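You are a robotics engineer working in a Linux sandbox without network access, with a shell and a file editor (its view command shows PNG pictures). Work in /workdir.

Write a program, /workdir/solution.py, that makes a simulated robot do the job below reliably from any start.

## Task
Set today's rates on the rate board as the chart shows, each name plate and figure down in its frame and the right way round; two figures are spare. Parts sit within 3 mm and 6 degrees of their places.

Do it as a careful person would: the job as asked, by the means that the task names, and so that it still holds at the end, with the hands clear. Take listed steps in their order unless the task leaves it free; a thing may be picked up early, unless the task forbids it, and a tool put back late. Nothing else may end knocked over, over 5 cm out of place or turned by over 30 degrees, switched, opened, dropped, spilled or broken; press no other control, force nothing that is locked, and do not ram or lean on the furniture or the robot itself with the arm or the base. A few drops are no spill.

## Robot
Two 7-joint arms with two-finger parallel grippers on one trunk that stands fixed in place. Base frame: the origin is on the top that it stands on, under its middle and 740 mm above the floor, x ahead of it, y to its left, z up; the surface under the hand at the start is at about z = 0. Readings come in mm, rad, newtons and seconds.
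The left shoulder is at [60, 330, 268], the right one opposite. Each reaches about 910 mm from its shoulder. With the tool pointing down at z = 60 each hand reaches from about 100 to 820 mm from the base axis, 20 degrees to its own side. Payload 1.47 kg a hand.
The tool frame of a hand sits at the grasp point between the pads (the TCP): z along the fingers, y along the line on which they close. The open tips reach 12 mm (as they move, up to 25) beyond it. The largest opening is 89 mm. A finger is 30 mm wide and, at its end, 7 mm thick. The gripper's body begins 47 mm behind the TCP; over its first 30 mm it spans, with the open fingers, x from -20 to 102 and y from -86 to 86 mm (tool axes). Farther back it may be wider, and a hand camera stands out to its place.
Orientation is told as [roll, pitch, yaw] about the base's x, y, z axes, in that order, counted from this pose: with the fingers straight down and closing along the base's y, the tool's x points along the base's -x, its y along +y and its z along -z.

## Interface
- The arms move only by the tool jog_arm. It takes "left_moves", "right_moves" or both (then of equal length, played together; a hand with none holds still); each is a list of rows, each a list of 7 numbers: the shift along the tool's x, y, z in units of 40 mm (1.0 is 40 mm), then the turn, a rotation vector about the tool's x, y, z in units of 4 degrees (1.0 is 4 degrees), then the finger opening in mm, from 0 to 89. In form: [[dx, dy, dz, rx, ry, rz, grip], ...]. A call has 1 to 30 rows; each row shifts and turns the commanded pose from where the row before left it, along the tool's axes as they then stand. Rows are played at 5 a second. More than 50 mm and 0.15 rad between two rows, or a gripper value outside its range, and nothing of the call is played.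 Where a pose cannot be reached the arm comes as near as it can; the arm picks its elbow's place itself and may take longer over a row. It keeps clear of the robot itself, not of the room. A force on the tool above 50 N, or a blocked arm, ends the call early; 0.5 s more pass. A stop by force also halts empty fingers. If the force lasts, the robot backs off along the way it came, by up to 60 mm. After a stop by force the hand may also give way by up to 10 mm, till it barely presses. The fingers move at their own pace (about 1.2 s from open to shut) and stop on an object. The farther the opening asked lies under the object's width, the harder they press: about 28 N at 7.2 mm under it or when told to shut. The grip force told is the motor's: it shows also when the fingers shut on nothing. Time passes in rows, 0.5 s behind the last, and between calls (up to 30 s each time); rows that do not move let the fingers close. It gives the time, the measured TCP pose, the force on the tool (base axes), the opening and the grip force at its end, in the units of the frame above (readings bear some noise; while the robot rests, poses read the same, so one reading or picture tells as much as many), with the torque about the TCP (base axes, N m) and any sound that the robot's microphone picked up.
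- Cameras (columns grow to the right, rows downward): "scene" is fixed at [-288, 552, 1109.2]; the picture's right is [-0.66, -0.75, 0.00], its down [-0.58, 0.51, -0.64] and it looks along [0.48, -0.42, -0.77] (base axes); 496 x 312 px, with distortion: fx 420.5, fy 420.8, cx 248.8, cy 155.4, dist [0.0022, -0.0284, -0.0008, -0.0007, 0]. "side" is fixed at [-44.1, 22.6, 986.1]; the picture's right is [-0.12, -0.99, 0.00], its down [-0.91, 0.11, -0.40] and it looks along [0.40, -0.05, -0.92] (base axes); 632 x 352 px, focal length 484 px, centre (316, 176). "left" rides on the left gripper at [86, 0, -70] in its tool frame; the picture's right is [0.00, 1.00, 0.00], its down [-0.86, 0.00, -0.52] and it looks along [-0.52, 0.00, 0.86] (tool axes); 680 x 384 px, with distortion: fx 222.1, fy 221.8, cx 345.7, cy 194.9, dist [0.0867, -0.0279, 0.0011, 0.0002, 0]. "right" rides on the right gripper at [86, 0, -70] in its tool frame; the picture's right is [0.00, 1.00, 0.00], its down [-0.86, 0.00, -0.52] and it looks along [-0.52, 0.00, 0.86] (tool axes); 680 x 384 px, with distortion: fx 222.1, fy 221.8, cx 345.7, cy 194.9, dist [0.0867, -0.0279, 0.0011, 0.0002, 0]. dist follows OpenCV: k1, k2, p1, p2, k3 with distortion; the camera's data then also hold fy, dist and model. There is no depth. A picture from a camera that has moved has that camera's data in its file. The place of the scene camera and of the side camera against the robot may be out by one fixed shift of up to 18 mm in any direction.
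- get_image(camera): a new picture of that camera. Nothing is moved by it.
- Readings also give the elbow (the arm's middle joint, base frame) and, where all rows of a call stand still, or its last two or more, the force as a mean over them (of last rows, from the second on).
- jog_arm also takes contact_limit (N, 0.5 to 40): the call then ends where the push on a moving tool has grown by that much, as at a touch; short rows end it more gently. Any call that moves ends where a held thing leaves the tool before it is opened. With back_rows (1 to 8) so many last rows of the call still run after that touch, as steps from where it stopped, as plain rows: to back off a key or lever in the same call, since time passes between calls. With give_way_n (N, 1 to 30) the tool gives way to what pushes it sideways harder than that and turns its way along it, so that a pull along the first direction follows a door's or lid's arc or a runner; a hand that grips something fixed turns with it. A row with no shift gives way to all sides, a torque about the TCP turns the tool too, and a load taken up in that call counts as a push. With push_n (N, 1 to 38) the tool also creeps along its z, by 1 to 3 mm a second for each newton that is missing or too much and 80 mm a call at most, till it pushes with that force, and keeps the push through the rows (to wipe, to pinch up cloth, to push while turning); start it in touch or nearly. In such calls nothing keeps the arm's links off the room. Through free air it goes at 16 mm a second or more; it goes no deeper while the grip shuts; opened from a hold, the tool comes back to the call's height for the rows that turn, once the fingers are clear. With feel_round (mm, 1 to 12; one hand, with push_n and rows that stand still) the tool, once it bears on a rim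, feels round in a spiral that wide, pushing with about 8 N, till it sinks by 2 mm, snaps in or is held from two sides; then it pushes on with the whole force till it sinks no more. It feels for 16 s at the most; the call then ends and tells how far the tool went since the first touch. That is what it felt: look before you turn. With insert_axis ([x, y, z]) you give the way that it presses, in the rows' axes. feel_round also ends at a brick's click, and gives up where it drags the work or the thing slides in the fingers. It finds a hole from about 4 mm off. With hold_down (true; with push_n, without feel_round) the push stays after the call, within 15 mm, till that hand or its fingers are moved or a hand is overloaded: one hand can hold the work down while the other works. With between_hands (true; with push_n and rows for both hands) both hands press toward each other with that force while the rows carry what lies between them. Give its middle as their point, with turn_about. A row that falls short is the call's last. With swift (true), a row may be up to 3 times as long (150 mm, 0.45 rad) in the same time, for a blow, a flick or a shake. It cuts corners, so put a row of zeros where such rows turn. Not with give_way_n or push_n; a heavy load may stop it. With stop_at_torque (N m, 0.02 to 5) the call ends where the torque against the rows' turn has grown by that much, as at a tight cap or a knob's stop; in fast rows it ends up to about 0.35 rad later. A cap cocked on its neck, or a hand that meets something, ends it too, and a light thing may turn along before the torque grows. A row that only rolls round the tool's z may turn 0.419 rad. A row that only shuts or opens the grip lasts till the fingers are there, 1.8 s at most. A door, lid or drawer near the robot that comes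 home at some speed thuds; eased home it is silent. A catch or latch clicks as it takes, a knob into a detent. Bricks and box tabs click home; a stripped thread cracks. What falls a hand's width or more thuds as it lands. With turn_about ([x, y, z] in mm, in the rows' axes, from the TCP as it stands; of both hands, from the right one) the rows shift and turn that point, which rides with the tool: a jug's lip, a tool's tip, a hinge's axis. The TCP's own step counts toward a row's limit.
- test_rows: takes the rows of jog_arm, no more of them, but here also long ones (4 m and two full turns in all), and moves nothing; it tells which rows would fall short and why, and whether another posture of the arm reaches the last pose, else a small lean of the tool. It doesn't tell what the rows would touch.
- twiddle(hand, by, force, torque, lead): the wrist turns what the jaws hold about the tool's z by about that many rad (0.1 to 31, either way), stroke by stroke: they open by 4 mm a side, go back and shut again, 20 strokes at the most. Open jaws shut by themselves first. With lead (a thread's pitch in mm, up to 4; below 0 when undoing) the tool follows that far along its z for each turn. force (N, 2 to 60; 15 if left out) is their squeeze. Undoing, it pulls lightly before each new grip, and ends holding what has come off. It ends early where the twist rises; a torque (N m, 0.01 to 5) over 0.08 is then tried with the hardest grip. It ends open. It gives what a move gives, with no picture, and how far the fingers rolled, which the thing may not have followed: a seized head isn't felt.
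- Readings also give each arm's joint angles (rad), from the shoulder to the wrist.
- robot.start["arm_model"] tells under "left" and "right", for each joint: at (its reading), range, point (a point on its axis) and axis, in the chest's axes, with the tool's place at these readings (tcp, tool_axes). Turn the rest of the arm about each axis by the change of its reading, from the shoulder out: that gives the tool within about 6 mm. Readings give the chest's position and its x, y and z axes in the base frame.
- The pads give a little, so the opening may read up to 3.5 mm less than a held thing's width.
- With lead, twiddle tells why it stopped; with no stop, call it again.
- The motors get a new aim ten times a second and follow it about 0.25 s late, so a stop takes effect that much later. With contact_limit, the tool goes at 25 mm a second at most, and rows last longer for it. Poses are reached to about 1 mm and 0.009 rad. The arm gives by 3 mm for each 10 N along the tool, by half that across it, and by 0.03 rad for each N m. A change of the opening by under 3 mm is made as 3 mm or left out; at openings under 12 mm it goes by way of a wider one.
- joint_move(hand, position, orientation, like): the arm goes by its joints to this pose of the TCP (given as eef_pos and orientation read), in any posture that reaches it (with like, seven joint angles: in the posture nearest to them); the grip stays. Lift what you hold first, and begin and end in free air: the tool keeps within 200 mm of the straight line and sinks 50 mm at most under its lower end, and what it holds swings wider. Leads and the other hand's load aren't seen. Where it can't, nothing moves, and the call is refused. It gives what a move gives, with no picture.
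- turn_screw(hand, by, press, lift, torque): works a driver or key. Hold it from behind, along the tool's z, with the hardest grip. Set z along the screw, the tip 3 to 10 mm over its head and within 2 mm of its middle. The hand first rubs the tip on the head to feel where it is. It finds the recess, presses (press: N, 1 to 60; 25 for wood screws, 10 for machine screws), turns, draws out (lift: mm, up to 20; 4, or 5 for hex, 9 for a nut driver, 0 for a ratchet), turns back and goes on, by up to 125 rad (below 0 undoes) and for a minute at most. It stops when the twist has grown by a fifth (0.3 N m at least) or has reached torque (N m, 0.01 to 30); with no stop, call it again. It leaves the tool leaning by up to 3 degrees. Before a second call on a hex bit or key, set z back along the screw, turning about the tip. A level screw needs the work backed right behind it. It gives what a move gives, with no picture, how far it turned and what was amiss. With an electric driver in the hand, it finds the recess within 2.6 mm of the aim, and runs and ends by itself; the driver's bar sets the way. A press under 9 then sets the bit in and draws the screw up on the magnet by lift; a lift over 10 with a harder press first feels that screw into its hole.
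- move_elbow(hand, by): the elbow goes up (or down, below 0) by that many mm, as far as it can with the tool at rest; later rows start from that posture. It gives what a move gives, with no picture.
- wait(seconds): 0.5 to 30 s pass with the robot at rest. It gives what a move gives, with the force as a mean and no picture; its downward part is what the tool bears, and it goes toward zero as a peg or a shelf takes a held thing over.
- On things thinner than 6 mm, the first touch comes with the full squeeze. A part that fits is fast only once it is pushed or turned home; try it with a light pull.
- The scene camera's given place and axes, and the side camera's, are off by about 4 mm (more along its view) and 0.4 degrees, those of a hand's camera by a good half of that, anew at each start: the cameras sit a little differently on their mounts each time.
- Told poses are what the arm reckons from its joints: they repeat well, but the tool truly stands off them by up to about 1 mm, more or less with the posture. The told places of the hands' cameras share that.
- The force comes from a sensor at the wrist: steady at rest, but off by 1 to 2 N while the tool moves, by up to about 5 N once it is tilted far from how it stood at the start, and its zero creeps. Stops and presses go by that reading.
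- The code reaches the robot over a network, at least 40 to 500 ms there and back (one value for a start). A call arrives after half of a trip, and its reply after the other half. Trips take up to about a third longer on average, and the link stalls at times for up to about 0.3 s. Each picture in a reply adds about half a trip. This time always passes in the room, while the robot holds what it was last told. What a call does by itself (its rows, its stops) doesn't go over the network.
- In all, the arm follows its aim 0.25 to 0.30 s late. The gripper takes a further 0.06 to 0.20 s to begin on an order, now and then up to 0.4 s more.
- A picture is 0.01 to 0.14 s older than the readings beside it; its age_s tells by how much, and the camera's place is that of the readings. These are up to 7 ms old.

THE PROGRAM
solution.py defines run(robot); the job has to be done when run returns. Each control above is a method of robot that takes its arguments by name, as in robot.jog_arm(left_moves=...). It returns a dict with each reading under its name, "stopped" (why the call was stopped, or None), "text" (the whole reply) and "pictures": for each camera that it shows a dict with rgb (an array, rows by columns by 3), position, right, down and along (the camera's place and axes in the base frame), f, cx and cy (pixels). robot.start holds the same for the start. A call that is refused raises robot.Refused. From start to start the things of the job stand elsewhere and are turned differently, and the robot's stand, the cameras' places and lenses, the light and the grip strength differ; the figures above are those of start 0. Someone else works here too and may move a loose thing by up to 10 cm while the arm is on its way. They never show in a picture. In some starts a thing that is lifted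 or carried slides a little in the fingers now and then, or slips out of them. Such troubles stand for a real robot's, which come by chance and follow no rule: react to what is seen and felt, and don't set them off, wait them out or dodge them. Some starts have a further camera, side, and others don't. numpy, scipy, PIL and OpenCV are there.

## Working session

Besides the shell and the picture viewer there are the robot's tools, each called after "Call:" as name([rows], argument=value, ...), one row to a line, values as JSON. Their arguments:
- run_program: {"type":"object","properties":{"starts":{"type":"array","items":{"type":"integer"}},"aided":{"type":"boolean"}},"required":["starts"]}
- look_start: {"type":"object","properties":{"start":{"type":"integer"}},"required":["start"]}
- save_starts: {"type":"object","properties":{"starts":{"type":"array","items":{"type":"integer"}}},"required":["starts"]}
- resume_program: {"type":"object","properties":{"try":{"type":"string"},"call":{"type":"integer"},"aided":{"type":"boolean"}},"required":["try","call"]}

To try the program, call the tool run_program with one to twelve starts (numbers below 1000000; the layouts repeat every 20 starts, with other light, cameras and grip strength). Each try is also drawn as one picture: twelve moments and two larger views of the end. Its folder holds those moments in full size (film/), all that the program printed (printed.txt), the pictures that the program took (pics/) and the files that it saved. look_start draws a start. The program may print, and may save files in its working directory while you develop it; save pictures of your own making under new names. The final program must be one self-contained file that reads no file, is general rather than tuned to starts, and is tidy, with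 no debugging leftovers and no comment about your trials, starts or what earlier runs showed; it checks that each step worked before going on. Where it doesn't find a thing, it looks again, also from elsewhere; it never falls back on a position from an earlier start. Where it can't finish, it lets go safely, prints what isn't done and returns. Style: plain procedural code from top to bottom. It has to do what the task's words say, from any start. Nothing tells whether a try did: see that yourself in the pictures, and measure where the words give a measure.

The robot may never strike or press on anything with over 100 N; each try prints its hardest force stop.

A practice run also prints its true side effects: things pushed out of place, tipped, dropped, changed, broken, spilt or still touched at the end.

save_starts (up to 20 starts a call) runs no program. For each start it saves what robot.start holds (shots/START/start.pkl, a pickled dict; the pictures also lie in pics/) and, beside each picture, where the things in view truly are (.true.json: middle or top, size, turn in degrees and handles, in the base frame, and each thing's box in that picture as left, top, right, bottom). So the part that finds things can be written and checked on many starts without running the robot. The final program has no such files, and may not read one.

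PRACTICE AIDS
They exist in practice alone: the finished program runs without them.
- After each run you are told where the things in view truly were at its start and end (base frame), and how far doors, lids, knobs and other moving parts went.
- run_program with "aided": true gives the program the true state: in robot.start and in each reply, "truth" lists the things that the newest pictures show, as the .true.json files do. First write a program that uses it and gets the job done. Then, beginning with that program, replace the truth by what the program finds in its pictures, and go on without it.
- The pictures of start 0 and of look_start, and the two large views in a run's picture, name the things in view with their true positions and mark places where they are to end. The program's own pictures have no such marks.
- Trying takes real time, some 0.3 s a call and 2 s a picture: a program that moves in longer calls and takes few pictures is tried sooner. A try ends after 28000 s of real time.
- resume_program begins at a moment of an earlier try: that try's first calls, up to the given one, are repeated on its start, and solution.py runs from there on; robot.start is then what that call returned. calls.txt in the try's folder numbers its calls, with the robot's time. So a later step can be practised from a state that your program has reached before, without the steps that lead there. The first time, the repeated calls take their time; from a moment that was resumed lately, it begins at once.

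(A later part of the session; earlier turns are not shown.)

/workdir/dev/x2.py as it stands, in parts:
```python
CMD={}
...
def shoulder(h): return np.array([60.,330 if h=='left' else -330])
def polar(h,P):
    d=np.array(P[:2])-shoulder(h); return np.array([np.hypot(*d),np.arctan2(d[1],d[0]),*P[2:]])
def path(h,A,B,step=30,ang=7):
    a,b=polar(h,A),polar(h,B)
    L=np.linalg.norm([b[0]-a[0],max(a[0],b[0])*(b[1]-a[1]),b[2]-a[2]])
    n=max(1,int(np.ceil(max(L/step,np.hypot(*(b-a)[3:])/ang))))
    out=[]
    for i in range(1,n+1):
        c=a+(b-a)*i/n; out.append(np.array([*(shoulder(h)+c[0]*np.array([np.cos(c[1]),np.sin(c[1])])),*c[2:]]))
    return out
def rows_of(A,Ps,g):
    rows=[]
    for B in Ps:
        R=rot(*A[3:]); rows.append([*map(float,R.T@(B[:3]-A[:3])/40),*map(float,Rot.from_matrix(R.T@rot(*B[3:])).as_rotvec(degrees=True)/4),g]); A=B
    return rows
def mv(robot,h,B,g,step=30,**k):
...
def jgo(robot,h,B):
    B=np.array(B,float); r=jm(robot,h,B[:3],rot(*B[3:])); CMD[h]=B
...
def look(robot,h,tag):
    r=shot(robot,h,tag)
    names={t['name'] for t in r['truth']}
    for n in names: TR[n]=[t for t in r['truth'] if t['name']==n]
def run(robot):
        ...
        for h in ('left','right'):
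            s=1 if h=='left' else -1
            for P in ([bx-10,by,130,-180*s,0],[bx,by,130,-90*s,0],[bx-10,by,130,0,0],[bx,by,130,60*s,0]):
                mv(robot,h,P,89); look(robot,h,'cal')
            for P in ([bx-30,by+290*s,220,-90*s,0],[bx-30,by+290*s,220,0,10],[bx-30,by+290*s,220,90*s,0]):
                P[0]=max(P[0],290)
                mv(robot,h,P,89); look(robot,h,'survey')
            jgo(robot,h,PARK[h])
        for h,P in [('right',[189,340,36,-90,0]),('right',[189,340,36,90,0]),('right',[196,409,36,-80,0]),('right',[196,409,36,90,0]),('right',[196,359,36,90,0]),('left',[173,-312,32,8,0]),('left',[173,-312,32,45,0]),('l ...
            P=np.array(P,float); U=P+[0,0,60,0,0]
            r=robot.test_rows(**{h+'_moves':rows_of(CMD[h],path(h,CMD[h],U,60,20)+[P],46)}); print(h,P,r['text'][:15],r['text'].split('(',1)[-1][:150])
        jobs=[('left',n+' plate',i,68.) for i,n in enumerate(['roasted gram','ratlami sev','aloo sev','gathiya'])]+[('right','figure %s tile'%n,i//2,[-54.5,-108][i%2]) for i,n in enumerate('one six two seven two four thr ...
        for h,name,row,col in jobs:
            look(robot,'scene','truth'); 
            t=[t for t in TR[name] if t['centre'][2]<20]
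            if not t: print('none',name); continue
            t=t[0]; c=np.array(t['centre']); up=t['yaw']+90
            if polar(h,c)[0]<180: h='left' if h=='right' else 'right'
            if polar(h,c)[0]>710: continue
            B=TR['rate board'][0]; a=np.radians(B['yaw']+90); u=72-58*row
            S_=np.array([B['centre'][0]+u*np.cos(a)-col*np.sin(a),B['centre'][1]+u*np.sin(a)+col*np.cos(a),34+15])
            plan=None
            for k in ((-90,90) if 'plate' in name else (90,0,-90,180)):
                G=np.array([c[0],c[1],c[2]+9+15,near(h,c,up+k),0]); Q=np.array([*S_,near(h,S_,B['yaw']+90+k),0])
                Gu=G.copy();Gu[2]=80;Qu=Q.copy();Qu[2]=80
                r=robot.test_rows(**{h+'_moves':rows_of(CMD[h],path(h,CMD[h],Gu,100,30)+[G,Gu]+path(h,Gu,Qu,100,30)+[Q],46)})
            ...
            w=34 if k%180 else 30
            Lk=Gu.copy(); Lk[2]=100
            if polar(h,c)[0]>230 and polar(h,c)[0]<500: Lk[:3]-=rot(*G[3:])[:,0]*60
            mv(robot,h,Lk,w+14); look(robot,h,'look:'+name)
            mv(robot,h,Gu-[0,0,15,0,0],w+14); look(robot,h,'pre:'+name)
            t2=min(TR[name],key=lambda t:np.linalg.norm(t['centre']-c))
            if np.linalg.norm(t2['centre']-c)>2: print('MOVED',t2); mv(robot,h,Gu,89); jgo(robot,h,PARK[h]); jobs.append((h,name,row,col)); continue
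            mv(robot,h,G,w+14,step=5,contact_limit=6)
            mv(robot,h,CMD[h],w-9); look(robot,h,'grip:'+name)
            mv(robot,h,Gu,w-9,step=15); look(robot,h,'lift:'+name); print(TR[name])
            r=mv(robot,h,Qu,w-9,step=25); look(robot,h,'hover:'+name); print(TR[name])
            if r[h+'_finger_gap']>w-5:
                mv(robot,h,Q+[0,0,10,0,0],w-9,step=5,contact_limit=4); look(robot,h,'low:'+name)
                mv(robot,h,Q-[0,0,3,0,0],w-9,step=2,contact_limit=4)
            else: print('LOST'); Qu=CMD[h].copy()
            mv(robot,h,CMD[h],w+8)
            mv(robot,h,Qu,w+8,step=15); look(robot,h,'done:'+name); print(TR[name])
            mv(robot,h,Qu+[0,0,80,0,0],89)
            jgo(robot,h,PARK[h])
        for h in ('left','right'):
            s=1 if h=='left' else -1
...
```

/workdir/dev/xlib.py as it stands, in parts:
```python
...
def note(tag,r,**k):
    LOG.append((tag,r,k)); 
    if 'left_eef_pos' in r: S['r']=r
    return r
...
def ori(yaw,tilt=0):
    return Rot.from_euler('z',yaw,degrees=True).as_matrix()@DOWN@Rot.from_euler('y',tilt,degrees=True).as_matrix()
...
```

```bash
cd /workdir; d=$(ls -d runs/* | tail -1); sed -n '3,8p;21,72p' $d/printed.txt | cut -c1-170; grep -c . $d/printed.txt; grep -E "MOVED|LOST|##" $d/printed.txt | cut -c1-50; df -h . | tail -1; du -sh $d
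```

```text
left [473.0, 30.0, 230.0, -180.0, -30.0] err [0.1, -0.1, -0.4] [0.0, 0.2, -0.3] [0.5, -0.1, 0.2, 2.3, -0.6, 0.6, -2.0] 88.8 0.0 0.2 8.1 
left [300.0, 60.0, 260.0, -180.0, 0.0] err [-0.8, 0.0, 0.3] [-0.1, -0.3, -0.2] [0.7, -0.4, 0.1, 2.3, 0.1, 1.2, -2.3] 88.8 0.2 0.0 10.8 
left [323.0, 30.0, 130.0, -180.0, 0.0] err [-0.4, 0.0, 0.3] [0.1, -0.1, -0.1] [0.7, -0.1, 0.2, 2.4, 0.0, 0.8, -2.3] 88.8 0.1 0.4 13.1 
left [333.0, 30.0, 130.0, -90.0, 0.0] err [-0.3, 0.4, -0.1] [0.3, 0.1, 0.0] [0.6, -0.1, 0.2, 2.4, 0.0, 0.8, -0.8] 88.8 0.1 0.2 17.0 
left [323.0, 30.0, 130.0, 0.0, 0.0] err [0.3, 0.1, 0.1] [-0.1, 0.3, 0.2] [0.5, -0.1, 0.3, 2.4, 0.0, 0.8, 0.8] 88.8 0.1 0.1 20.8 
left [333.0, 30.0, 130.0, 60.0, 0.0] err [-0.4, 0.3, -0.2] [0.1, -0.0, 0.2] [0.5, -0.1, 0.4, 2.4, 0.0, 0.8, 1.9] 88.8 0.0 0.1 23.9 
right [189. 340.  36. -90.   0.] right hand woul row 20: the arm would meet the robot's body; short by 34.0 mm and 0.035 rad; no clear posture reaches the last pose from 
right [189. 340.  36.  90.   0.] right hand woul row 20: the arm would meet the robot's body; short by 34.0 mm and 0.035 rad; no clear posture reaches the last pose from 
right [196. 409.  36. -80.   0.] right hand woul row 19: the arm would meet the other arm; short by 49.0 mm and 0.052 rad; no clear posture reaches the last pose from her
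right [196. 409.  36.  90.   0.] right hand woul row 19: the arm would meet the other arm; short by 49.0 mm and 0.07 rad; no clear posture reaches the last pose from here
right [196. 359.  36.  90.   0.] right hand woul row 21: the arm would meet the robot's body; short by 27.0 mm and 0.035 rad; no clear posture reaches the last pose from 
left [ 173. -312.   32.    8.    0.] left hand would row 19: the arm would meet the other arm; short by 11.0 mm and 0.0 rad; no clear posture reaches the last pose from h
left [ 173. -312.   32.   45.    0.] left hand would row 19: the arm would meet the other arm; short by 9.0 mm and 0.0 rad; no clear posture reaches the last pose from he
left [ 173. -312.   32.  -45.    0.] left hand would row 19: the arm would meet the robot's body; short by 23.0 mm and 0.017 rad; no clear posture reaches the last pose f
left [ 175. -355.   32.  -31.    0.] left hand would row 21: the arm would meet the other arm; short by 13.0 mm and 0.0 rad; no clear posture reaches the last pose from h
left [ 120. -192.   32.    5.    0.] left hand would row 16: the arm would meet the other arm; short by 26.0 mm and 0.0 rad; no clear posture reaches the last pose from h
left [ 119. -132.   32.   18.    0.] every row is in every row is in reach
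left [189. 340.  36.  90. -20.] left hand would row 6: the arm would meet the robot's body; short by 22.0 mm and 0.122 rad; no clear posture reaches the last pose from he
left [189. 340.  36.  90.  20.] left hand would row 6: the arm would meet the robot's body; short by 43.0 mm and 0.227 rad; no clear posture reaches the last pose from he
left [189. 340.  36.  90.  30.] left hand would row 6: the arm would meet the robot's body; short by 50.0 mm and 0.279 rad; no clear posture reaches the last pose from he
left [189. 340.  36.  90.  40.] left hand would row 6: the arm would meet the robot's body; short by 50.0 mm and 0.279 rad; no clear posture reaches the last pose from he
left [189. 340.  36. -90. -20.] left hand would row 6: the arm would meet the robot's body; short by 34.0 mm and 0.192 rad; no clear posture reaches the last pose from he
left [189. 340.  36. -90.  20.] left hand would row 6: the arm would meet the robot's body; short by 45.0 mm and 0.244 rad; no clear posture reaches the last pose from he
left [189. 340.  36. -90.  30.] left hand would row 6: the arm would meet the robot's body; short by 34.0 mm and 0.192 rad; no clear posture reaches the last pose from he
left [189. 340.  36. -90.  40.] left hand would row 6: the arm would meet the robot's body; short by 36.0 mm and 0.192 rad; no clear posture reaches the last pose from he
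left [196. 409.  36.  90. -20.] every row is in every row is in reach
left [196. 409.  36.  90.  20.] left hand would row 6: joint 2, 4 at its end (1 is at the shoulder); short by 14.0 mm and 0.07 rad; no clear posture reaches the last pose
left [196. 409.  36.  90.  30.] left hand would row 6: joint 2, 4 at its end (1 is at the shoulder); short by 13.0 mm and 0.07 rad; no clear posture reaches the last pose
left [196. 409.  36.  90.  40.] left hand would row 6: the arm would meet the robot's body; short by 20.0 mm and 0.122 rad; no clear posture reaches the last pose from he
left [196. 409.  36. -90. -20.] left hand would row 6: joint 2, 4 at its end (1 is at the shoulder); short by 7.0 mm and 0.035 rad; no clear posture reaches the last pose
left [196. 409.  36. -90.  20.] every row is in every row is in reach
left [196. 409.  36. -90.  30.] every row is in every row is in reach
left [196. 409.  36. -90.  40.] every row is in every row is in reach
left [196. 309.  36.  90. -20.] left hand would row 6: the arm would meet the robot's body; short by 23.0 mm and 0.122 rad; no clear posture reaches the last pose from he
left [196. 309.  36.  90.  20.] left hand would row 6: the arm would meet the robot's body; short by 26.0 mm and 0.14 rad; no clear posture reaches the last pose from her
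left [196. 309.  36.  90.  30.] left hand would row 7: the arm would meet the robot's body; short by 61.0 mm and 0.0 rad; no clear posture reaches the last pose from here
left [196. 309.  36.  90.  40.] left hand would row 6: the arm would meet the robot's body; short by 6.0 mm and 0.035 rad; no clear posture reaches the last pose from her
left [196. 309.  36. -90. -20.] left hand would row 6: the arm would meet the robot's body; short by 7.0 mm and 0.035 rad; no clear posture reaches the last pose from her
left [196. 309.  36. -90.  20.] left hand would row 6: the arm would meet the robot's body; short by 36.0 mm and 0.192 rad; no clear posture reaches the last pose from he
left [196. 309.  36. -90.  30.] left hand would row 6: the arm would meet the robot's body; short by 39.0 mm and 0.209 rad; no clear posture reaches the last pose from he
left [196. 309.  36. -90.  40.] left hand would row 6: the arm would meet the robot's body; short by 39.0 mm and 0.209 rad; no clear posture reaches the last pose from he
## roasted gram plate left -90 1 {'name': 'roasted gram plate', 'centre': [304.0, 302.0, 13.0], 'size': [120.0, 34.0, 18.0], 'yaw': -88.0, 'tilt': 0, 'foot_top_z': [4.0, 
left [301.9, 362.0, 100.0, -88.0, 0.0] err [-0.0, 0.3, 0.2] [-0.1, -0.3, -0.2] [0.1, -0.6, -0.3, 3.0, -0.2, 0.8, -1.5] 47.6 0.1 0.6 89.6 
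left [304.0, 302.0, 65.0, -88.0, 0.0] err [-0.2, 0.0, -0.2] [0.2, 0.0, 0.0] [0.3, -0.5, -0.2, 3.0, -0.2, 0.6, -1.3] 47.6 0.1 0.2 91.5 
left [304.0, 302.0, 37.0, -88.0, 0.0] err [0.3, 0.4, 0.0] [0.0, -0.1, 0.0] [0.3, -0.3, -0.2, 3.0, -0.2, 0.4, -1.3] 47.6 0.0 0.2 94.0 
left [304.0, 302.0, 37.0, -88.0, 0.0] err [-0.1, 0.5, -0.4] [0.0, -0.1, 0.0] [0.3, -0.3, -0.2, 3.0, -0.2, 0.4, -1.3] 34.0 23.0 0.3 95.6 
left [304.0, 302.0, 80.0, -88.0, 0.0] err [-0.5, 0.0, -0.3] [0.0, -0.1, -0.1] [0.3, -0.5, -0.2, 3.0, -0.2, 0.7, -1.3] 34.0 23.4 -0.4 97.5 
[{'name': 'roasted gram plate', 'centre': [304.0, 302.0, 56.0], 'size': [120.0, 34.0, 18.0], 'yaw': -88.0, 'tilt': 0, 'foot_top_z': [47.0, 65.0]}]
left [405.0, 98.0, 80.0, -90.0, 0.0] err [0.1, -0.1, -0.4] [0.1, 0.0, 0.2] [0.5, 0.1, 0.0, 2.4, -0.0, 0.6, -1.0] 34.0 23.1 -0.5 100.9 
[{'name': 'roasted gram plate', 'centre': [405.0, 98.0, 56.0], 'size': [120.0, 34.0, 18.0], 'yaw': -90.0, 'tilt': 0, 'foot_top_z': [47.0, 65.0]}]
left [405.0, 98.0, 59.0, -90.0, 0.0] err [0.1, -0.1, -0.5] [0.1, 0.0, 0.2] [0.5, 0.1, 0.0, 2.4, -0.0, 0.6, -1.0] 34.0 23.0 -0.1 103.2 
left [405.0, 98.0, 46.0, -90.0, 0.0] err [0.5, -0.3, 2.7] [0.0, 0.0, 0.2] [0.5, 0.2, 0.0, 2.4, -0.0, 0.5, -1.0] 34.0 22.6 0.7 106.0 stopped in row 7 (left hand): the forc
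left [405.0, 98.0, 48.8, -90.0, 0.0] err [0.5, -0.3, -0.2] [0.0, 0.0, 0.2] [0.5, 0.2, 0.0, 2.4, -0.0, 0.5, -1.0] 42.0 0.2 0.3 107.3 
left [405.0, 98.0, 80.0, -90.0, 0.0] err [-0.5, 0.3, -0.2] [0.0, 0.0, 0.2] [0.5, 0.1, 0.1, 2.4, -0.0, 0.6, -1.0] 42.0 0.0 0.3 108.7 
[{'name': 'roasted gram plate', 'centre': [405.0, 97.0, 25.0], 'size': [120.0, 34.0, 18.0], 'yaw': -90.0, 'tilt': 0, 'foot_top_z': [16.0, 34.0]}]
left [405.0, 98.0, 160.0, -90.0, 0.0] err [-0.2, 0.1, -0.2] [-0.1, -0.2, 0.1] [0.5, -0.1, 0.1, 2.4, 0.0, 0.9, -1.0] 88.8 0.2 0.1 110.6 
left jm [380. 400. 330.] -> [379.5, 400.4, 330.1] [0.2, 0.0, -179.7] [-0.22, -0.52, -0.0, 2.23, 0.0, 1.43, -0.22] [-0.206, -0.515, -0.01, 2.229, -0.002, 1.429, -0.209] 11
## ratlami sev plate left -90 1 {'name': 'ratlami sev plate', 'centre': [246.0, 309.0, 13.0], 'size': [120.0, 34.0, 18.0], 'yaw': -92.0, 'tilt': 0, 'foot_top_z': [4.0, 22
240
## roasted gram plate left -90 1 {'name': 'roasted
## ratlami sev plate left -90 1 {'name': 'ratlami 
## aloo sev plate left -90 1 {'name': 'aloo sev pl
## gathiya plate left -90 1 {'name': 'gathiya plat
## figure one tile right 90 1 {'name': 'figure one
## figure six tile right 90 1 {'name': 'figure six
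## figure two tile right 90 1 {'name': 'figure two
## figure seven tile left 180 None {'name': 'figur
## figure two tile right 90 1 {'name': 'figure two
## figure four tile right 90 1 {'name': 'figure fo
## figure three tile right 90 1 {'name': 'figure t
## figure five tile right 90 1 {'name': 'figure fi
/dev/vda        252G  1.6G   80G   2% /
123M	runs/004_start0
```

```bash
cd /workdir; sed -n '1,/^def run/p' dev/x2.py | head -n -1 > dev/xlib2.py; cat > dev/x3.py <<'E'
import re,time
def rot(h,t,r=0): return ori(180+h,t)@Rot.from_euler('x',r,degrees=True).as_matrix()
def rmin(robot,h,base,hd,t,ro,z=32,g=44,b=0):
    A=np.r_[CMD[h],0]; sh=shoulder(base)
    rs=np.arange(215,85,-5); u=np.array([np.cos(np.radians(b)),np.sin(np.radians(b))])
    S0=np.array([*(sh+250*u),z,hd+b,t,ro])
    Ps=[A+(S0-A)*i/4 for i in (1,2,3,4)]+[np.array([*(sh+r*u),z,hd+b,t,ro]) for r in rs]
    tx=robot.test_rows(**{h+'_moves':rows_of(A,Ps,g)})['text']
    m=re.search(r'\(row (\d+): ([^;]*)',tx)
    if not m: return ' <90 '
    i=int(m[1])-5
    return '%4d%s'%(rs[i]+5 if i>=0 else 999,'B' if 'body' in m[2] else 'O' if 'other' in m[2] else 'J' if 'joint' in m[2] else '?')
def run(robot):
    note('start',robot.start)
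    jgo(robot,'right',[380,-330,200,0,0]); jgo(robot,'left',[380,330,330,0,0])
    print('open',[rmin(robot,'right','left',hd,0,0) for hd in (-90,0,45,90)])
    mv(robot,'right',CMD['right'],44)
    print('44',[rmin(robot,'right','left',hd,0,0) for hd in (-90,0,45,90)])
    print('44 tilt',[rmin(robot,'right','left',hd,t,0) for hd,t in ((-90,-20),(90,20),(90,40))])
    T=(-35,-25,-15,0,15,30,45)
    print('tilt',T)
    for hd in (-150,-120,-90,-65,-45,-30,-15,0,15,30,45,65,90,120,150):
        print('%4d'%hd,*[rmin(robot,'right','right',hd,t,0) if (abs(hd)>=65 or t<=0) and (abs(hd)<=90 or t>=0) else '    -' for t in T])
    for hd in (-90,90):
        for ro in (8,15,22):
            print('%4d'%hd,'roll',ro,*[rmin(robot,'right','right',hd,t,ro*np.sign(hd)) for t in T], np.round(rot(hd,0,ro*np.sign(hd))[:,2],2))
E
cat dev/xlib.py dev/xlib2.py dev/x3.py > solution.py
```

```text
(no output)
```

Call:
run_program(starts=[2], aided=true)

```text
start 2: the program ran to its end; ended at 20 s after 128 calls; force stops 0; side effects: none; picture: runs/005_start2/film.png
truly, at the start (base frame, mm): rate board middle [283.0, 30.0, 11.0], turned -90.0 degrees; roasted gram plate middle [247.0, 334.0, 13.0], turned -86.0 degrees; ratlami sev plate middle [189.0, 340.0, 13.0], turned -90.0 degrees; aloo sev plate middle [363.0, 339.0, 13.0], turned -87.0 degrees; gathiya plate middle [305.0, 341.0, 13.0], turned -89.0 degrees; figure one tile middle [312.0, -265.0, 13.0], turned -88.0 degrees; figure six tile middle [189.0, -350.0, 13.0], turned -82.0 degrees; figure two tile middle [370.0, -203.0, 13.0], turned -85.0 degrees; figure seven tile middle [196.0, -203.0, 13.0], turned -95.0 degrees; figure two tile middle [254.0, -327.0, 13.0], turned -94.0 degrees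; figure four tile middle [370.0, -265.0, 13.0], turned -83.0 degrees; figure three tile middle [254.0, -203.0, 13.0], turned -99.0 degrees; figure five tile middle [312.0, -327.0, 13.0], turned -84.0 degrees; rate chart middle [578.0, 30.0, 132.0], turned -90.0 degrees; figure tray middle [283.0, -265.0, 7.0], turned -90.0 degrees; figure eight tile middle [254.0, -265.0, 13.0], turned -85.0 degrees
truly, at the end (base frame, mm): rate board middle [283.0, 30.0, 11.0], turned -90.0 degrees; roasted gram plate middle [247.0, 334.0, 13.0], turned -86.0 degrees; ratlami sev plate middle [189.0, 340.0, 13.0], turned -90.0 degrees; aloo sev plate middle [363.0, 339.0, 13.0], turned -87.0 degrees; gathiya plate middle [305.0, 341.0, 13.0], turned -89.0 degrees; figure one tile middle [312.0, -265.0, 13.0], turned -88.0 degrees; figure six tile middle [189.0, -350.0, 13.0], turned -82.0 degrees; figure two tile middle [370.0, -203.0, 13.0], turned -85.0 degrees; figure seven tile middle [196.0, -203.0, 13.0], turned -95.0 degrees; figure two tile middle [254.0, -327.0, 13.0], turned -94.0 degrees; figure four tile middle [370.0, -265.0, 13.0], turned -83.0 degrees; figure three tile middle [254.0, -203.0, 13.0], turned -99.0 degrees; figure five tile middle [312.0, -327.0, 13.0], turned -84.0 degrees; figure tray middle [283.0, -265.0, 7.0], turned -90.0 degrees; figure eight tile middle [254.0, -265.0, 13.0], turned -85.0 degrees; figure zero tile middle [196.0, -265.0, 13.0], turned -91.0 degrees
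right jm [ 380. -330.  200.] -> [380.5, -329.9, 199.6] [0.1, 0.1, 179.9] [-0.0, -0.49, -0.0, 2.58, -0.0, 1.05, -0.0] [0.0, -0.489, 0.002, 2.587, -0.002, 1.042, 0.003] 3.7 None
left jm [380. 330. 330.] -> [379.9, 329.8, 330.1] [0.2, -0.1, -180.0] [-0.0, -0.54, -0.0, 2.25, -0.0, 1.44, -0.0] [-0.003, -0.541, 0.002, 2.246, 0.005, 1.438, -0.003] 7.2 None
open [' 165B', ' 130B', ' 125B', ' 165B']
right [380.0, -330.0, 200.0, 0.0, 0.0] err [0.6, 0.0, -0.4] [-0.1, -0.1, -0.2] [0.0, -0.5, 0.0, 2.6, -0.0, 1.0, 0.0] 44.3 0.0 0.0 9.2 
44 [' 155B', ' 130B', ' 125B', ' 155B']
44 tilt [' 155B', ' 155B', ' 150B']
tilt (-35, -25, -15, 0, 15, 30, 45)
-150     -     -     -  195J  145B  125B  115B
-120     -     -     -  180B  140J  120B  125B
 -90  150B  155B  170B  180B  160J  155B  150B
 -65  120B  130B  140B  180B  195B  190B  170B
 -45  115B  115B  125B  180B     -     -     -
 -30  110B  110B  115B  180B     -     -     -
 -15  105B  105B  110B  180B     -     -     -
   0  100B   95J  110B  180B     -     -     -
  15  105B  105B  115B  180B     -     -     -
  30  110B  110B  120B  180B     -     -     -
  45  115B  115B  120B  175J     -     -     -
  65  120B  125B  135J  180B  195B  185J  165B
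  90  150B  155B  160J  180B  165J  155B  150B
 120     -     -     -  180B  135B  120B  120B
 150     -     -     -  180B  140B  120B  115B
 -90 roll 8  145B  145B  150B  150B  150B  145B  140B [-0.14  0.   -0.99]
 -90 roll 15  135B  135B  135B  140B  140B  135B  130B [-0.26  0.   -0.97]
 -90 roll 22  125B  125B  125B  125B  125B  125B  125B [-0.37  0.   -0.93]
  90 roll 8  145B  145B  150B  150B  150B  145B  140B [-0.14  0.   -0.99]
  90 roll 15  135B  135B  135B  135B  135B  135B  125B [-0.26  0.   -0.97]
  90 roll 22  125B  125B  125B  125B  125B  125B  125B [-0.37  0.   -0.93]
```

```bash
cd /workdir; python3 - <<'E'
s=open('dev/x2.py').read()
s=s.replace("[-54.5,-108]","[-56,-110]").replace("i,68.)","i,67.5)")
a=s.index("        for h,P in [('right',[189"); b=s.index("        jobs=")
s=s[:a]+s[b:]
s=s.replace("if polar(h,c)[0]<180: h='left' if h=='right' else 'right'","if polar(h,c)[0]<180: continue")
s=s.replace("look(robot,'scene','truth'); ","look(robot,h,'park'); ")
s=s.replace("; look(robot,h,'low:'+name)","").replace("; look(robot,h,'grip:'+name)","")
s=s.replace("[:110]","[:200]")
s="import builtins\n_F=open('out.txt','w')\ndef print(*a): builtins.print(*a,file=_F,flush=True)\n"+s
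open('dev/x4.py','w').write(s)
E
cat dev/xlib.py dev/x4.py > solution.py
```

```text
(no output)
```

Call:
run_program(starts=[1,4,7,10,13,16], aided=true)

```text
start 1: the program ran to its end; ended at 381 s after 262 calls; force stops 0; side effects: none; picture: runs/006_start1/film.png
truly, at the start (base frame, mm): rate board middle [333.0, 80.0, 11.0], turned -90.0 degrees; roasted gram plate middle [304.0, 352.0, 13.0], turned -88.0 degrees; ratlami sev plate middle [246.0, 359.0, 13.0], turned -92.0 degrees; aloo sev plate middle [420.0, 353.0, 13.0], turned -89.0 degrees; gathiya plate middle [362.0, 357.0, 13.0], turned -91.0 degrees; figure one tile middle [362.0, -215.0, 13.0], turned -88.0 degrees; figure six tile middle [177.0, -295.0, 9.0], turned 12.0 degrees; figure two tile middle [420.0, -153.0, 13.0], turned -85.0 degrees; figure seven tile middle [246.0, -153.0, 13.0], turned -95.0 degrees; figure two tile middle [285.0, -271.0, 13.0], turned 43.0 degrees; figure four tile middle [420.0, -215.0, 13.0], turned -83.0 degrees; figure three tile middle [304.0, -153.0, 13.0], turned -99.0 degrees; figure five tile middle [362.0, -277.0, 13.0], turned -84.0 degrees; rate chart middle [628.0, 80.0, 132.0], turned -90.0 degrees; figure eight tile middle [304.0, -215.0, 13.0], turned -85.0 degrees; figure tray middle [333.0, -215.0, 7.0], turned -90.0 degrees
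truly, at the end (base frame, mm): rate board middle [333.0, 80.0, 11.0], turned -90.0 degrees; roasted gram plate middle [405.0, 148.0, 25.0], turned -90.0 degrees; ratlami sev plate middle [347.0, 148.0, 25.0], turned -90.0 degrees; aloo sev plate middle [289.0, 148.0, 25.0], turned -90.0 degrees; gathiya plate middle [231.0, 148.0, 25.0], turned -90.0 degrees; figure one tile middle [407.0, 24.0, 28.0], turned -90.0 degrees; figure six tile middle [177.0, -295.0, 9.0], turned 12.0 degrees; figure two tile middle [347.0, 24.0, 25.0], turned -90.0 degrees; figure seven tile middle [347.0, -30.0, 25.0], turned -90.0 degrees; figure two tile middle [289.0, 25.0, 25.0], turned -90.0 degrees; figure four tile middle [289.0, -30.0, 25.0], turned -90.0 degrees; figure three tile middle [232.0, 24.0, 25.0], turned -90.0 degrees; figure five tile middle [231.0, -30.0, 25.0], turned -90.0 degrees; name plate tray middle [333.0, 355.0, 7.0], turned -90.0 degrees; figure eight tile middle [304.0, -215.0, 13.0], turned -85.0 degrees; figure tray middle [333.0, -215.0, 7.0], turned -90.0 degrees

start 4: the program ran to its end; ended at 322 s after 243 calls; force stops 0; side effects: none; picture: runs/006_start4/film.png
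truly, at the start (base frame, mm): rate board middle [283.0, 130.0, 11.0], turned -90.0 degrees; roasted gram plate middle [254.0, 402.0, 13.0], turned -88.0 degrees; ratlami sev plate middle [196.0, 409.0, 13.0], turned -92.0 degrees; aloo sev plate middle [370.0, 403.0, 13.0], turned -89.0 degrees; gathiya plate middle [312.0, 407.0, 13.0], turned -91.0 degrees; figure one tile middle [312.0, -165.0, 13.0], turned -88.0 degrees; figure six tile middle [123.0, -193.0, 9.0], turned -160.0 degrees; figure two tile middle [370.0, -103.0, 13.0], turned -85.0 degrees; figure seven tile middle [196.0, -103.0, 13.0], turned -95.0 degrees; figure two tile middle [119.0, -132.0, 9.0], turned 108.0 degrees; figure four tile middle [370.0, -165.0, 13.0], turned -83.0 degrees; figure three tile middle [254.0, -103.0, 13.0], turned -99.0 degrees; figure five tile middle [312.0, -227.0, 13.0], turned -84.0 degrees; rate chart middle [578.0, 130.0, 132.0], turned -90.0 degrees; figure eight tile middle [254.0, -165.0, 13.0], turned -85.0 degrees; figure tray middle [283.0, -165.0, 7.0], turned -90.0 degrees
truly, at the end (base frame, mm): rate board middle [283.0, 130.0, 11.0], turned -90.0 degrees; roasted gram plate middle [355.0, 198.0, 25.0], turned -90.0 degrees; ratlami sev plate middle [196.0, 409.0, 13.0], turned -92.0 degrees; aloo sev plate middle [239.0, 197.0, 25.0], turned -90.0 degrees; gathiya plate middle [182.0, 197.0, 25.0], turned -90.0 degrees; figure one tile middle [356.0, 74.0, 25.0], turned -90.0 degrees; figure six tile middle [123.0, -193.0, 9.0], turned -160.0 degrees; figure two tile middle [298.0, 74.0, 25.0], turned -90.0 degrees; figure seven tile middle [297.0, 19.0, 25.0], turned -90.0 degrees; figure two tile middle [240.0, 75.0, 25.0], turned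 -90.0 degrees; figure four tile middle [240.0, 21.0, 25.0], turned -90.0 degrees; figure three tile middle [181.0, 75.0, 25.0], turned -90.0 degrees; figure five tile middle [182.0, 21.0, 25.0], turned -90.0 degrees; name plate tray middle [283.0, 405.0, 7.0], turned -90.0 degrees; figure eight tile middle [254.0, -165.0, 13.0], turned -85.0 degrees; figure tray middle [283.0, -165.0, 7.0], turned -90.0 degrees

start 7: the program ran to its end; ended at 360 s after 267 calls; force stops 0; side effects: none; picture: runs/006_start7/film.png
truly, at the start (base frame, mm): rate board middle [333.0, 80.0, 11.0], turned -90.0 degrees; roasted gram plate middle [301.0, 379.0, 13.0], turned -85.0 degrees; ratlami sev plate middle [242.0, 383.0, 13.0], turned -89.0 degrees; aloo sev plate middle [417.0, 387.0, 13.0], turned -86.0 degrees; gathiya plate middle [358.0, 387.0, 13.0], turned -88.0 degrees; figure one tile middle [363.0, -237.0, 13.0], turned -91.0 degrees; figure six tile middle [280.0, -293.0, 13.0], turned 160.0 degrees; figure two tile middle [425.0, -178.0, 13.0], turned -88.0 degrees; figure seven tile middle [251.0, -169.0, 13.0], turned -98.0 degrees; figure two tile middle [170.0, -285.0, 9.0], turned -139.0 degrees; figure four tile middle [421.0, -240.0, 13.0], turned -86.0 degrees; figure three tile middle [309.0, -172.0, 13.0], turned -102.0 degrees; figure five tile middle [360.0, -299.0, 13.0], turned -87.0 degrees; figure tray middle [334.0, -235.0, 7.0], turned -93.0 degrees; figure eight tile middle [305.0, -234.0, 13.0], turned -88.0 degrees; figure zero tile middle [248.0, -231.0, 13.0], turned -94.0 degrees
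truly, at the end (base frame, mm): rate board middle [333.0, 80.0, 11.0], turned -90.0 degrees; roasted gram plate middle [405.0, 148.0, 25.0], turned -90.0 degrees; ratlami sev plate middle [347.0, 147.0, 25.0], turned -90.0 degrees; aloo sev plate middle [289.0, 147.0, 25.0], turned -90.0 degrees; gathiya plate middle [359.0, 388.0, 13.0], turned -85.0 degrees; figure one tile middle [402.0, 24.0, 28.0], turned -90.0 degrees; figure six tile middle [404.0, -29.0, 25.0], turned -90.0 degrees; figure two tile middle [346.0, 24.0, 25.0], turned -90.0 degrees; figure seven tile middle [346.0, -30.0, 25.0], turned -90.0 degrees; figure two tile middle [170.0, -285.0, 9.0], turned -139.0 degrees; figure four tile middle [289.0, -30.0, 25.0], turned -90.0 degrees; figure three tile middle [231.0, 24.0, 25.0], turned -90.0 degrees; figure five tile middle [231.0, -31.0, 25.0], turned -90.0 degrees; name plate tray middle [330.0, 384.0, 7.0], turned -87.0 degrees; figure eight tile middle [305.0, -234.0, 13.0], turned -88.0 degrees; figure tray middle [334.0, -235.0, 7.0], turned -93.0 degrees

start 10: the program ran to its end; ended at 298 s after 237 calls; force stops 0; side effects: none; picture: runs/006_start10/film.png
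truly, at the start (base frame, mm): rate board middle [333.0, 80.0, 11.0], turned -90.0 degrees; roasted gram plate middle [301.0, 353.0, 13.0], turned -87.0 degrees; ratlami sev plate middle [243.0, 359.0, 13.0], turned -91.0 degrees; aloo sev plate middle [417.0, 356.0, 13.0], turned -88.0 degrees; gathiya plate middle [359.0, 359.0, 13.0], turned -90.0 degrees; figure one tile middle [362.0, -215.0, 13.0], turned -88.0 degrees; figure six tile middle [175.0, -216.0, 9.0], turned -147.0 degrees; figure two tile middle [420.0, -153.0, 13.0], turned -85.0 degrees; figure seven tile middle [225.0, -294.0, 13.0], turned 74.0 degrees; figure two tile middle [304.0, -277.0, 13.0], turned -94.0 degrees; figure four tile middle [420.0, -215.0, 13.0], turned -83.0 degrees; figure three tile middle [304.0, -153.0, 13.0], turned -99.0 degrees; figure five tile middle [362.0, -277.0, 13.0], turned -84.0 degrees; figure eight tile middle [304.0, -215.0, 13.0], turned -85.0 degrees; figure tray middle [333.0, -215.0, 7.0], turned -90.0 degrees; figure zero tile middle [246.0, -215.0, 13.0], turned -91.0 degrees
truly, at the end (base frame, mm): rate board middle [333.0, 80.0, 11.0], turned -90.0 degrees; roasted gram plate middle [386.0, 239.0, 27.0], turned -86.0 degrees; ratlami sev plate middle [293.0, 315.0, 18.0], turned -92.0 degrees; aloo sev plate middle [338.0, 209.0, 31.0], turned -82.0 degrees; gathiya plate middle [231.0, 148.0, 25.0], turned -90.0 degrees; figure one tile middle [405.0, 24.0, 25.0], turned -90.0 degrees; figure six tile middle [175.0, -216.0, 9.0], turned -147.0 degrees; figure two tile middle [347.0, 23.0, 25.0], turned -90.0 degrees; figure seven tile middle [225.0, -294.0, 13.0], turned 74.0 degrees; figure two tile middle [289.0, 24.0, 25.0], turned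 -90.0 degrees; figure four tile middle [289.0, -31.0, 25.0], turned -90.0 degrees; figure three tile middle [232.0, 24.0, 25.0], turned -90.0 degrees; figure five tile middle [231.0, -29.0, 25.0], turned -90.0 degrees; name plate tray middle [330.0, 357.0, 7.0], turned -89.0 degrees; figure eight tile middle [304.0, -215.0, 13.0], turned -85.0 degrees; figure tray middle [333.0, -215.0, 7.0], turned -90.0 degrees

start 13: the program ran to its end; ended at 425 s after 261 calls; force stops 0; side effects: none; picture: runs/006_start13/film.png
truly, at the start (base frame, mm): rate board middle [333.0, 80.0, 11.0], turned -90.0 degrees; roasted gram plate middle [304.0, 352.0, 13.0], turned -88.0 degrees; ratlami sev plate middle [246.0, 359.0, 13.0], turned -92.0 degrees; aloo sev plate middle [420.0, 353.0, 13.0], turned -89.0 degrees; gathiya plate middle [362.0, 357.0, 13.0], turned -91.0 degrees; figure one tile middle [362.0, -215.0, 13.0], turned -88.0 degrees; figure six tile middle [246.0, -277.0, 13.0], turned -83.0 degrees; figure two tile middle [420.0, -153.0, 13.0], turned -85.0 degrees; figure seven tile middle [168.0, -244.0, 9.0], turned 79.0 degrees; figure two tile middle [304.0, -277.0, 13.0], turned -94.0 degrees; figure four tile middle [420.0, -215.0, 13.0], turned -83.0 degrees; figure three tile middle [304.0, -153.0, 13.0], turned -99.0 degrees; figure five tile middle [362.0, -277.0, 13.0], turned -84.0 degrees; rate chart middle [628.0, 80.0, 132.0], turned -90.0 degrees; figure eight tile middle [304.0, -215.0, 13.0], turned -85.0 degrees; figure tray middle [333.0, -215.0, 7.0], turned -90.0 degrees
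truly, at the end (base frame, mm): rate board middle [333.0, 80.0, 11.0], turned -90.0 degrees; roasted gram plate middle [405.0, 148.0, 25.0], turned -90.0 degrees; ratlami sev plate middle [347.0, 148.0, 25.0], turned -90.0 degrees; aloo sev plate middle [289.0, 148.0, 25.0], turned -90.0 degrees; gathiya plate middle [231.0, 148.0, 25.0], turned -90.0 degrees; figure one tile middle [406.0, 24.0, 25.0], turned -90.0 degrees; figure six tile middle [404.0, -30.0, 25.0], turned -90.0 degrees; figure two tile middle [346.0, 24.0, 25.0], turned -90.0 degrees; figure seven tile middle [168.0, -244.0, 9.0], turned 79.0 degrees; figure two tile middle [289.0, 25.0, 25.0], turned -90.0 degrees; figure four tile middle [289.0, -30.0, 25.0], turned -90.0 degrees; figure three tile middle [232.0, 25.0, 25.0], turned -90.0 degrees; figure five tile middle [231.0, -30.0, 25.0], turned -90.0 degrees; name plate tray middle [333.0, 355.0, 7.0], turned -90.0 degrees; figure eight tile middle [304.0, -215.0, 13.0], turned -85.0 degrees; figure tray middle [333.0, -215.0, 7.0], turned -90.0 degrees

start 16: the program ran to its end; ended at 351 s after 261 calls; force stops 0; side effects: none; picture: runs/006_start16/film.png
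truly, at the start (base frame, mm): rate board middle [338.0, 78.0, 11.0], turned -89.0 degrees; roasted gram plate middle [300.0, 360.0, 13.0], turned -87.0 degrees; ratlami sev plate middle [242.0, 367.0, 13.0], turned -91.0 degrees; aloo sev plate middle [416.0, 363.0, 13.0], turned -88.0 degrees; gathiya plate middle [358.0, 366.0, 13.0], turned -90.0 degrees; figure one tile middle [373.0, -247.0, 13.0], turned -92.0 degrees; figure six tile middle [169.0, -250.0, 9.0], turned 176.0 degrees; figure two tile middle [435.0, -189.0, 13.0], turned -89.0 degrees; figure seven tile middle [262.0, -177.0, 13.0], turned -99.0 degrees; figure two tile middle [311.0, -305.0, 13.0], turned -98.0 degrees; figure four tile middle [431.0, -251.0, 13.0], turned -87.0 degrees; figure three tile middle [320.0, -181.0, 13.0], turned -103.0 degrees; figure five tile middle [369.0, -309.0, 13.0], turned -88.0 degrees; figure eight tile middle [315.0, -243.0, 13.0], turned -89.0 degrees; figure tray middle [344.0, -245.0, 7.0], turned -94.0 degrees; figure zero tile middle [257.0, -239.0, 13.0], turned -95.0 degrees
truly, at the end (base frame, mm): rate board middle [338.0, 78.0, 11.0], turned -89.0 degrees; roasted gram plate middle [409.0, 146.0, 25.0], turned -89.0 degrees; ratlami sev plate middle [351.0, 145.0, 25.0], turned -89.0 degrees; aloo sev plate middle [292.0, 145.0, 25.0], turned -89.0 degrees; gathiya plate middle [235.0, 146.0, 25.0], turned -89.0 degrees; figure one tile middle [411.0, 23.0, 25.0], turned -90.0 degrees; figure six tile middle [169.0, -250.0, 9.0], turned 176.0 degrees; figure two tile middle [353.0, 22.0, 25.0], turned -89.0 degrees; figure seven tile middle [353.0, -32.0, 25.0], turned -88.0 degrees; figure two tile middle [297.0, 21.0, 28.0], turned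 -89.0 degrees; figure four tile middle [297.0, -32.0, 28.0], turned -89.0 degrees; figure three tile middle [237.0, 21.0, 25.0], turned -89.0 degrees; figure five tile middle [237.0, -32.0, 25.0], turned -89.0 degrees; name plate tray middle [329.0, 364.0, 7.0], turned -89.0 degrees; figure eight tile middle [315.0, -243.0, 13.0], turned -89.0 degrees; figure tray middle [344.0, -245.0, 7.0], turned -94.0 degrees
```

```bash
cd /workdir; cat > dev/t2.py <<'E'
import sys,glob; sys.path.insert(0,'dev')
from xlib import *
for d in sorted(glob.glob('runs/006*')):
    L=pickle.load(open(d+'/log.pkl','rb')); print(d)
    for tag,r,k in L:
        if tag=='jog' and r['stopped'] and 'as was asked' not in r['stopped']: print('   STOP',r['clock'],r[k['hand']+'_eef_pos'],r[k['hand']+'_finger_gap'],r['stopped'][:70], r.get('sound',''))
        if tag=='img' and k['name'].split(':')[0] in('lift','hover'):
            h=k['cam']; n=k['name'].split(':')[1]; p=np.array(k['state'][h+'_eef_pos'])
            T=[t for t in r['truth'] if t['name']==n]
            if not T: print('  ',k['name'],'none');continue
            t=min(T,key=lambda t:np.linalg.norm(t['centre']-p)); e=t['centre']-p+[0,0,24]
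            if np.abs(e).max()>1.6 or t['tilt']: print('  ',k['name'],np.round(e,1),t['yaw'],t['tilt'],t['foot_top_z'],k['state'][h+'_finger_gap'],k['state'][h+'_grip_force'])
E
python3 dev/t2.py; grep MOVED runs/006*/out.txt | cut -c1-150; grep -A7 "## gath" runs/006_start7/out.txt | cut -c1-200
```

```text
runs/006_start1
   hover:figure one tile [ 0.1 -0.1 -0.8] -90.0 1 [46.0, 65.0] 34.1 27.0
   hover:figure two tile [ 0.3 -1.9  0.5] -90.0 0 [47.0, 65.0] 34.1 27.0
runs/006_start10
   STOP 74.2 [399.9, 183.9, 79.2] 24.5 stopped in row 10 (left hand): the held thing left the tool; the comma 
   hover:roasted gram plate [-14.9  56.1 -28.2] -87.0 9 [9.0, 45.0] 24.5 0.0
   STOP 90.7 [316.8, 276.3, 79.8] 24.8 stopped in row 7 (left hand): the held thing left the tool; the comman 
   hover:ratlami sev plate [-23.8  37.7 -37.8] -92.0 5 [4.0, 32.0] 24.8 0.0
   STOP 108.4 [297.8, 154.2, 78.9] 24.5 stopped in row 11 (left hand): the held thing left the tool; the comma 
   hover:aloo sev plate [ 40.2  54.8 -23.9] -82.0 0 [22.0, 40.0] 24.5 0.1
runs/006_start13
   hover:gathiya plate [ 0.2  0.3 -1.7] -90.0 0 [45.0, 63.0] 34.0 18.5
runs/006_start16
   hover:aloo sev plate [-0.1  0.1 -2.4] -89.0 0 [44.0, 62.0] 33.8 22.6
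   hover:gathiya plate [ 0.  -0.3 -4. ] -89.0 0 [42.0, 60.0] 33.8 27.4
runs/006_start4
   hover:figure one tile [ 1.  -1.8 -1. ] -90.0 0 [48.0, 66.0] 34.1 27.3
   hover:figure seven tile [ 1.3 -0.1 -0.6] -90.0 1 [47.0, 65.0] 34.1 27.2
   lift:figure two tile [ 0.1  0.  -2.7] 108.0 0 [44.0, 62.0] 34.1 22.9
   hover:figure two tile [ 1.5  0.8 -3.2] -90.0 0 [44.0, 62.0] 34.1 22.6
   hover:figure five tile [0.9 1.9 0.1] -90.0 0 [47.0, 65.0] 34.1 22.8
runs/006_start7
   hover:aloo sev plate [-0.5 -0.4 -2.7] -90.0 0 [43.0, 62.0] 34.0 22.7
   STOP 148.8 [357.6, 386.8, 79.7] 24.4 stopped in row 3 (left hand): the held thing left the tool; the comman 
   lift:gathiya plate [  1.4   1.2 -42.7] -85.0 0 [4.0, 22.0] 24.4 0.1
   hover:gathiya plate [128.1 241.2 -41.8] -85.0 0 [4.0, 22.0] 24.4 0.1
   hover:figure six tile [-0.7  0.6 -2.6] -90.0 0 [44.0, 63.0] 34.0 23.4
runs/006_start7/out.txt:MOVED {'name': 'figure four tile', 'centre': [416.0, -172.0, 13.0], 'size': [30.0, 34.0, 18.0], 'yaw': -81.0, 'tilt': 0, 'foot
## gathiya plate left -90 1 {'name': 'gathiya plate', 'centre': [358.0, 387.0, 13.0], 'size': [120.0, 34.0, 18.0], 'yaw': -88.0, 'tilt': 0, 'foot_top_z': [4.0, 22.0]}
left [355.9, 447.0, 100.0, -88.0, 0.0] err [-0.8, -0.1, -0.6] [0.1, 0.2, 0.0] [0.0, -0.3, -0.4, 2.7, -0.2, 0.7, -1.8] 48.4 0.1 -0.1 142.4 
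left [358.0, 387.0, 65.0, -88.0, 0.0] err [-0.4, -0.1, -0.2] [0.2, 0.2, 0.1] [0.1, -0.2, -0.3, 2.8, -0.2, 0.6, -1.6] 48.4 0.1 0.0 143.9 
left [358.0, 387.0, 37.0, -88.0, 0.0] err [-0.1, -0.2, -0.7] [0.1, 0.2, 0.2] [0.2, -0.1, -0.4, 2.8, -0.1, 0.4, -1.6] 48.4 0.1 0.2 146.0 
left [358.0, 387.0, 37.0, -88.0, 0.0] err [-0.2, -0.2, -0.8] [0.1, 0.2, 0.2] [0.2, -0.1, -0.4, 2.8, -0.1, 0.4, -1.6] 34.0 23.9 0.3 147.5 
left [358.0, 387.0, 80.0, -88.0, 0.0] err [-0.4, -0.2, -0.3] [0.1, 0.1, 0.2] [0.1, -0.3, -0.3, 2.8, -0.2, 0.6, -1.6] 24.4 0.1 0.0 148.8 stopped in row 3 (left hand): the held thing left the tool; the 
[{'name': 'gathiya plate', 'centre': [359.0, 388.0, 13.0], 'size': [120.0, 34.0, 18.0], 'yaw': -85.0, 'tilt': 0, 'foot_top_z': [4.0, 22.0]}]
left [231.0, 147.5, 80.0, -90.0, 0.0] err [-0.1, -0.7, -1.2] [0.5, 0.0, 0.2] [0.6, -0.5, 0.2, 3.0, 0.2, 0.7, -0.9] 24.4 0.1 0.1 152.3 
```

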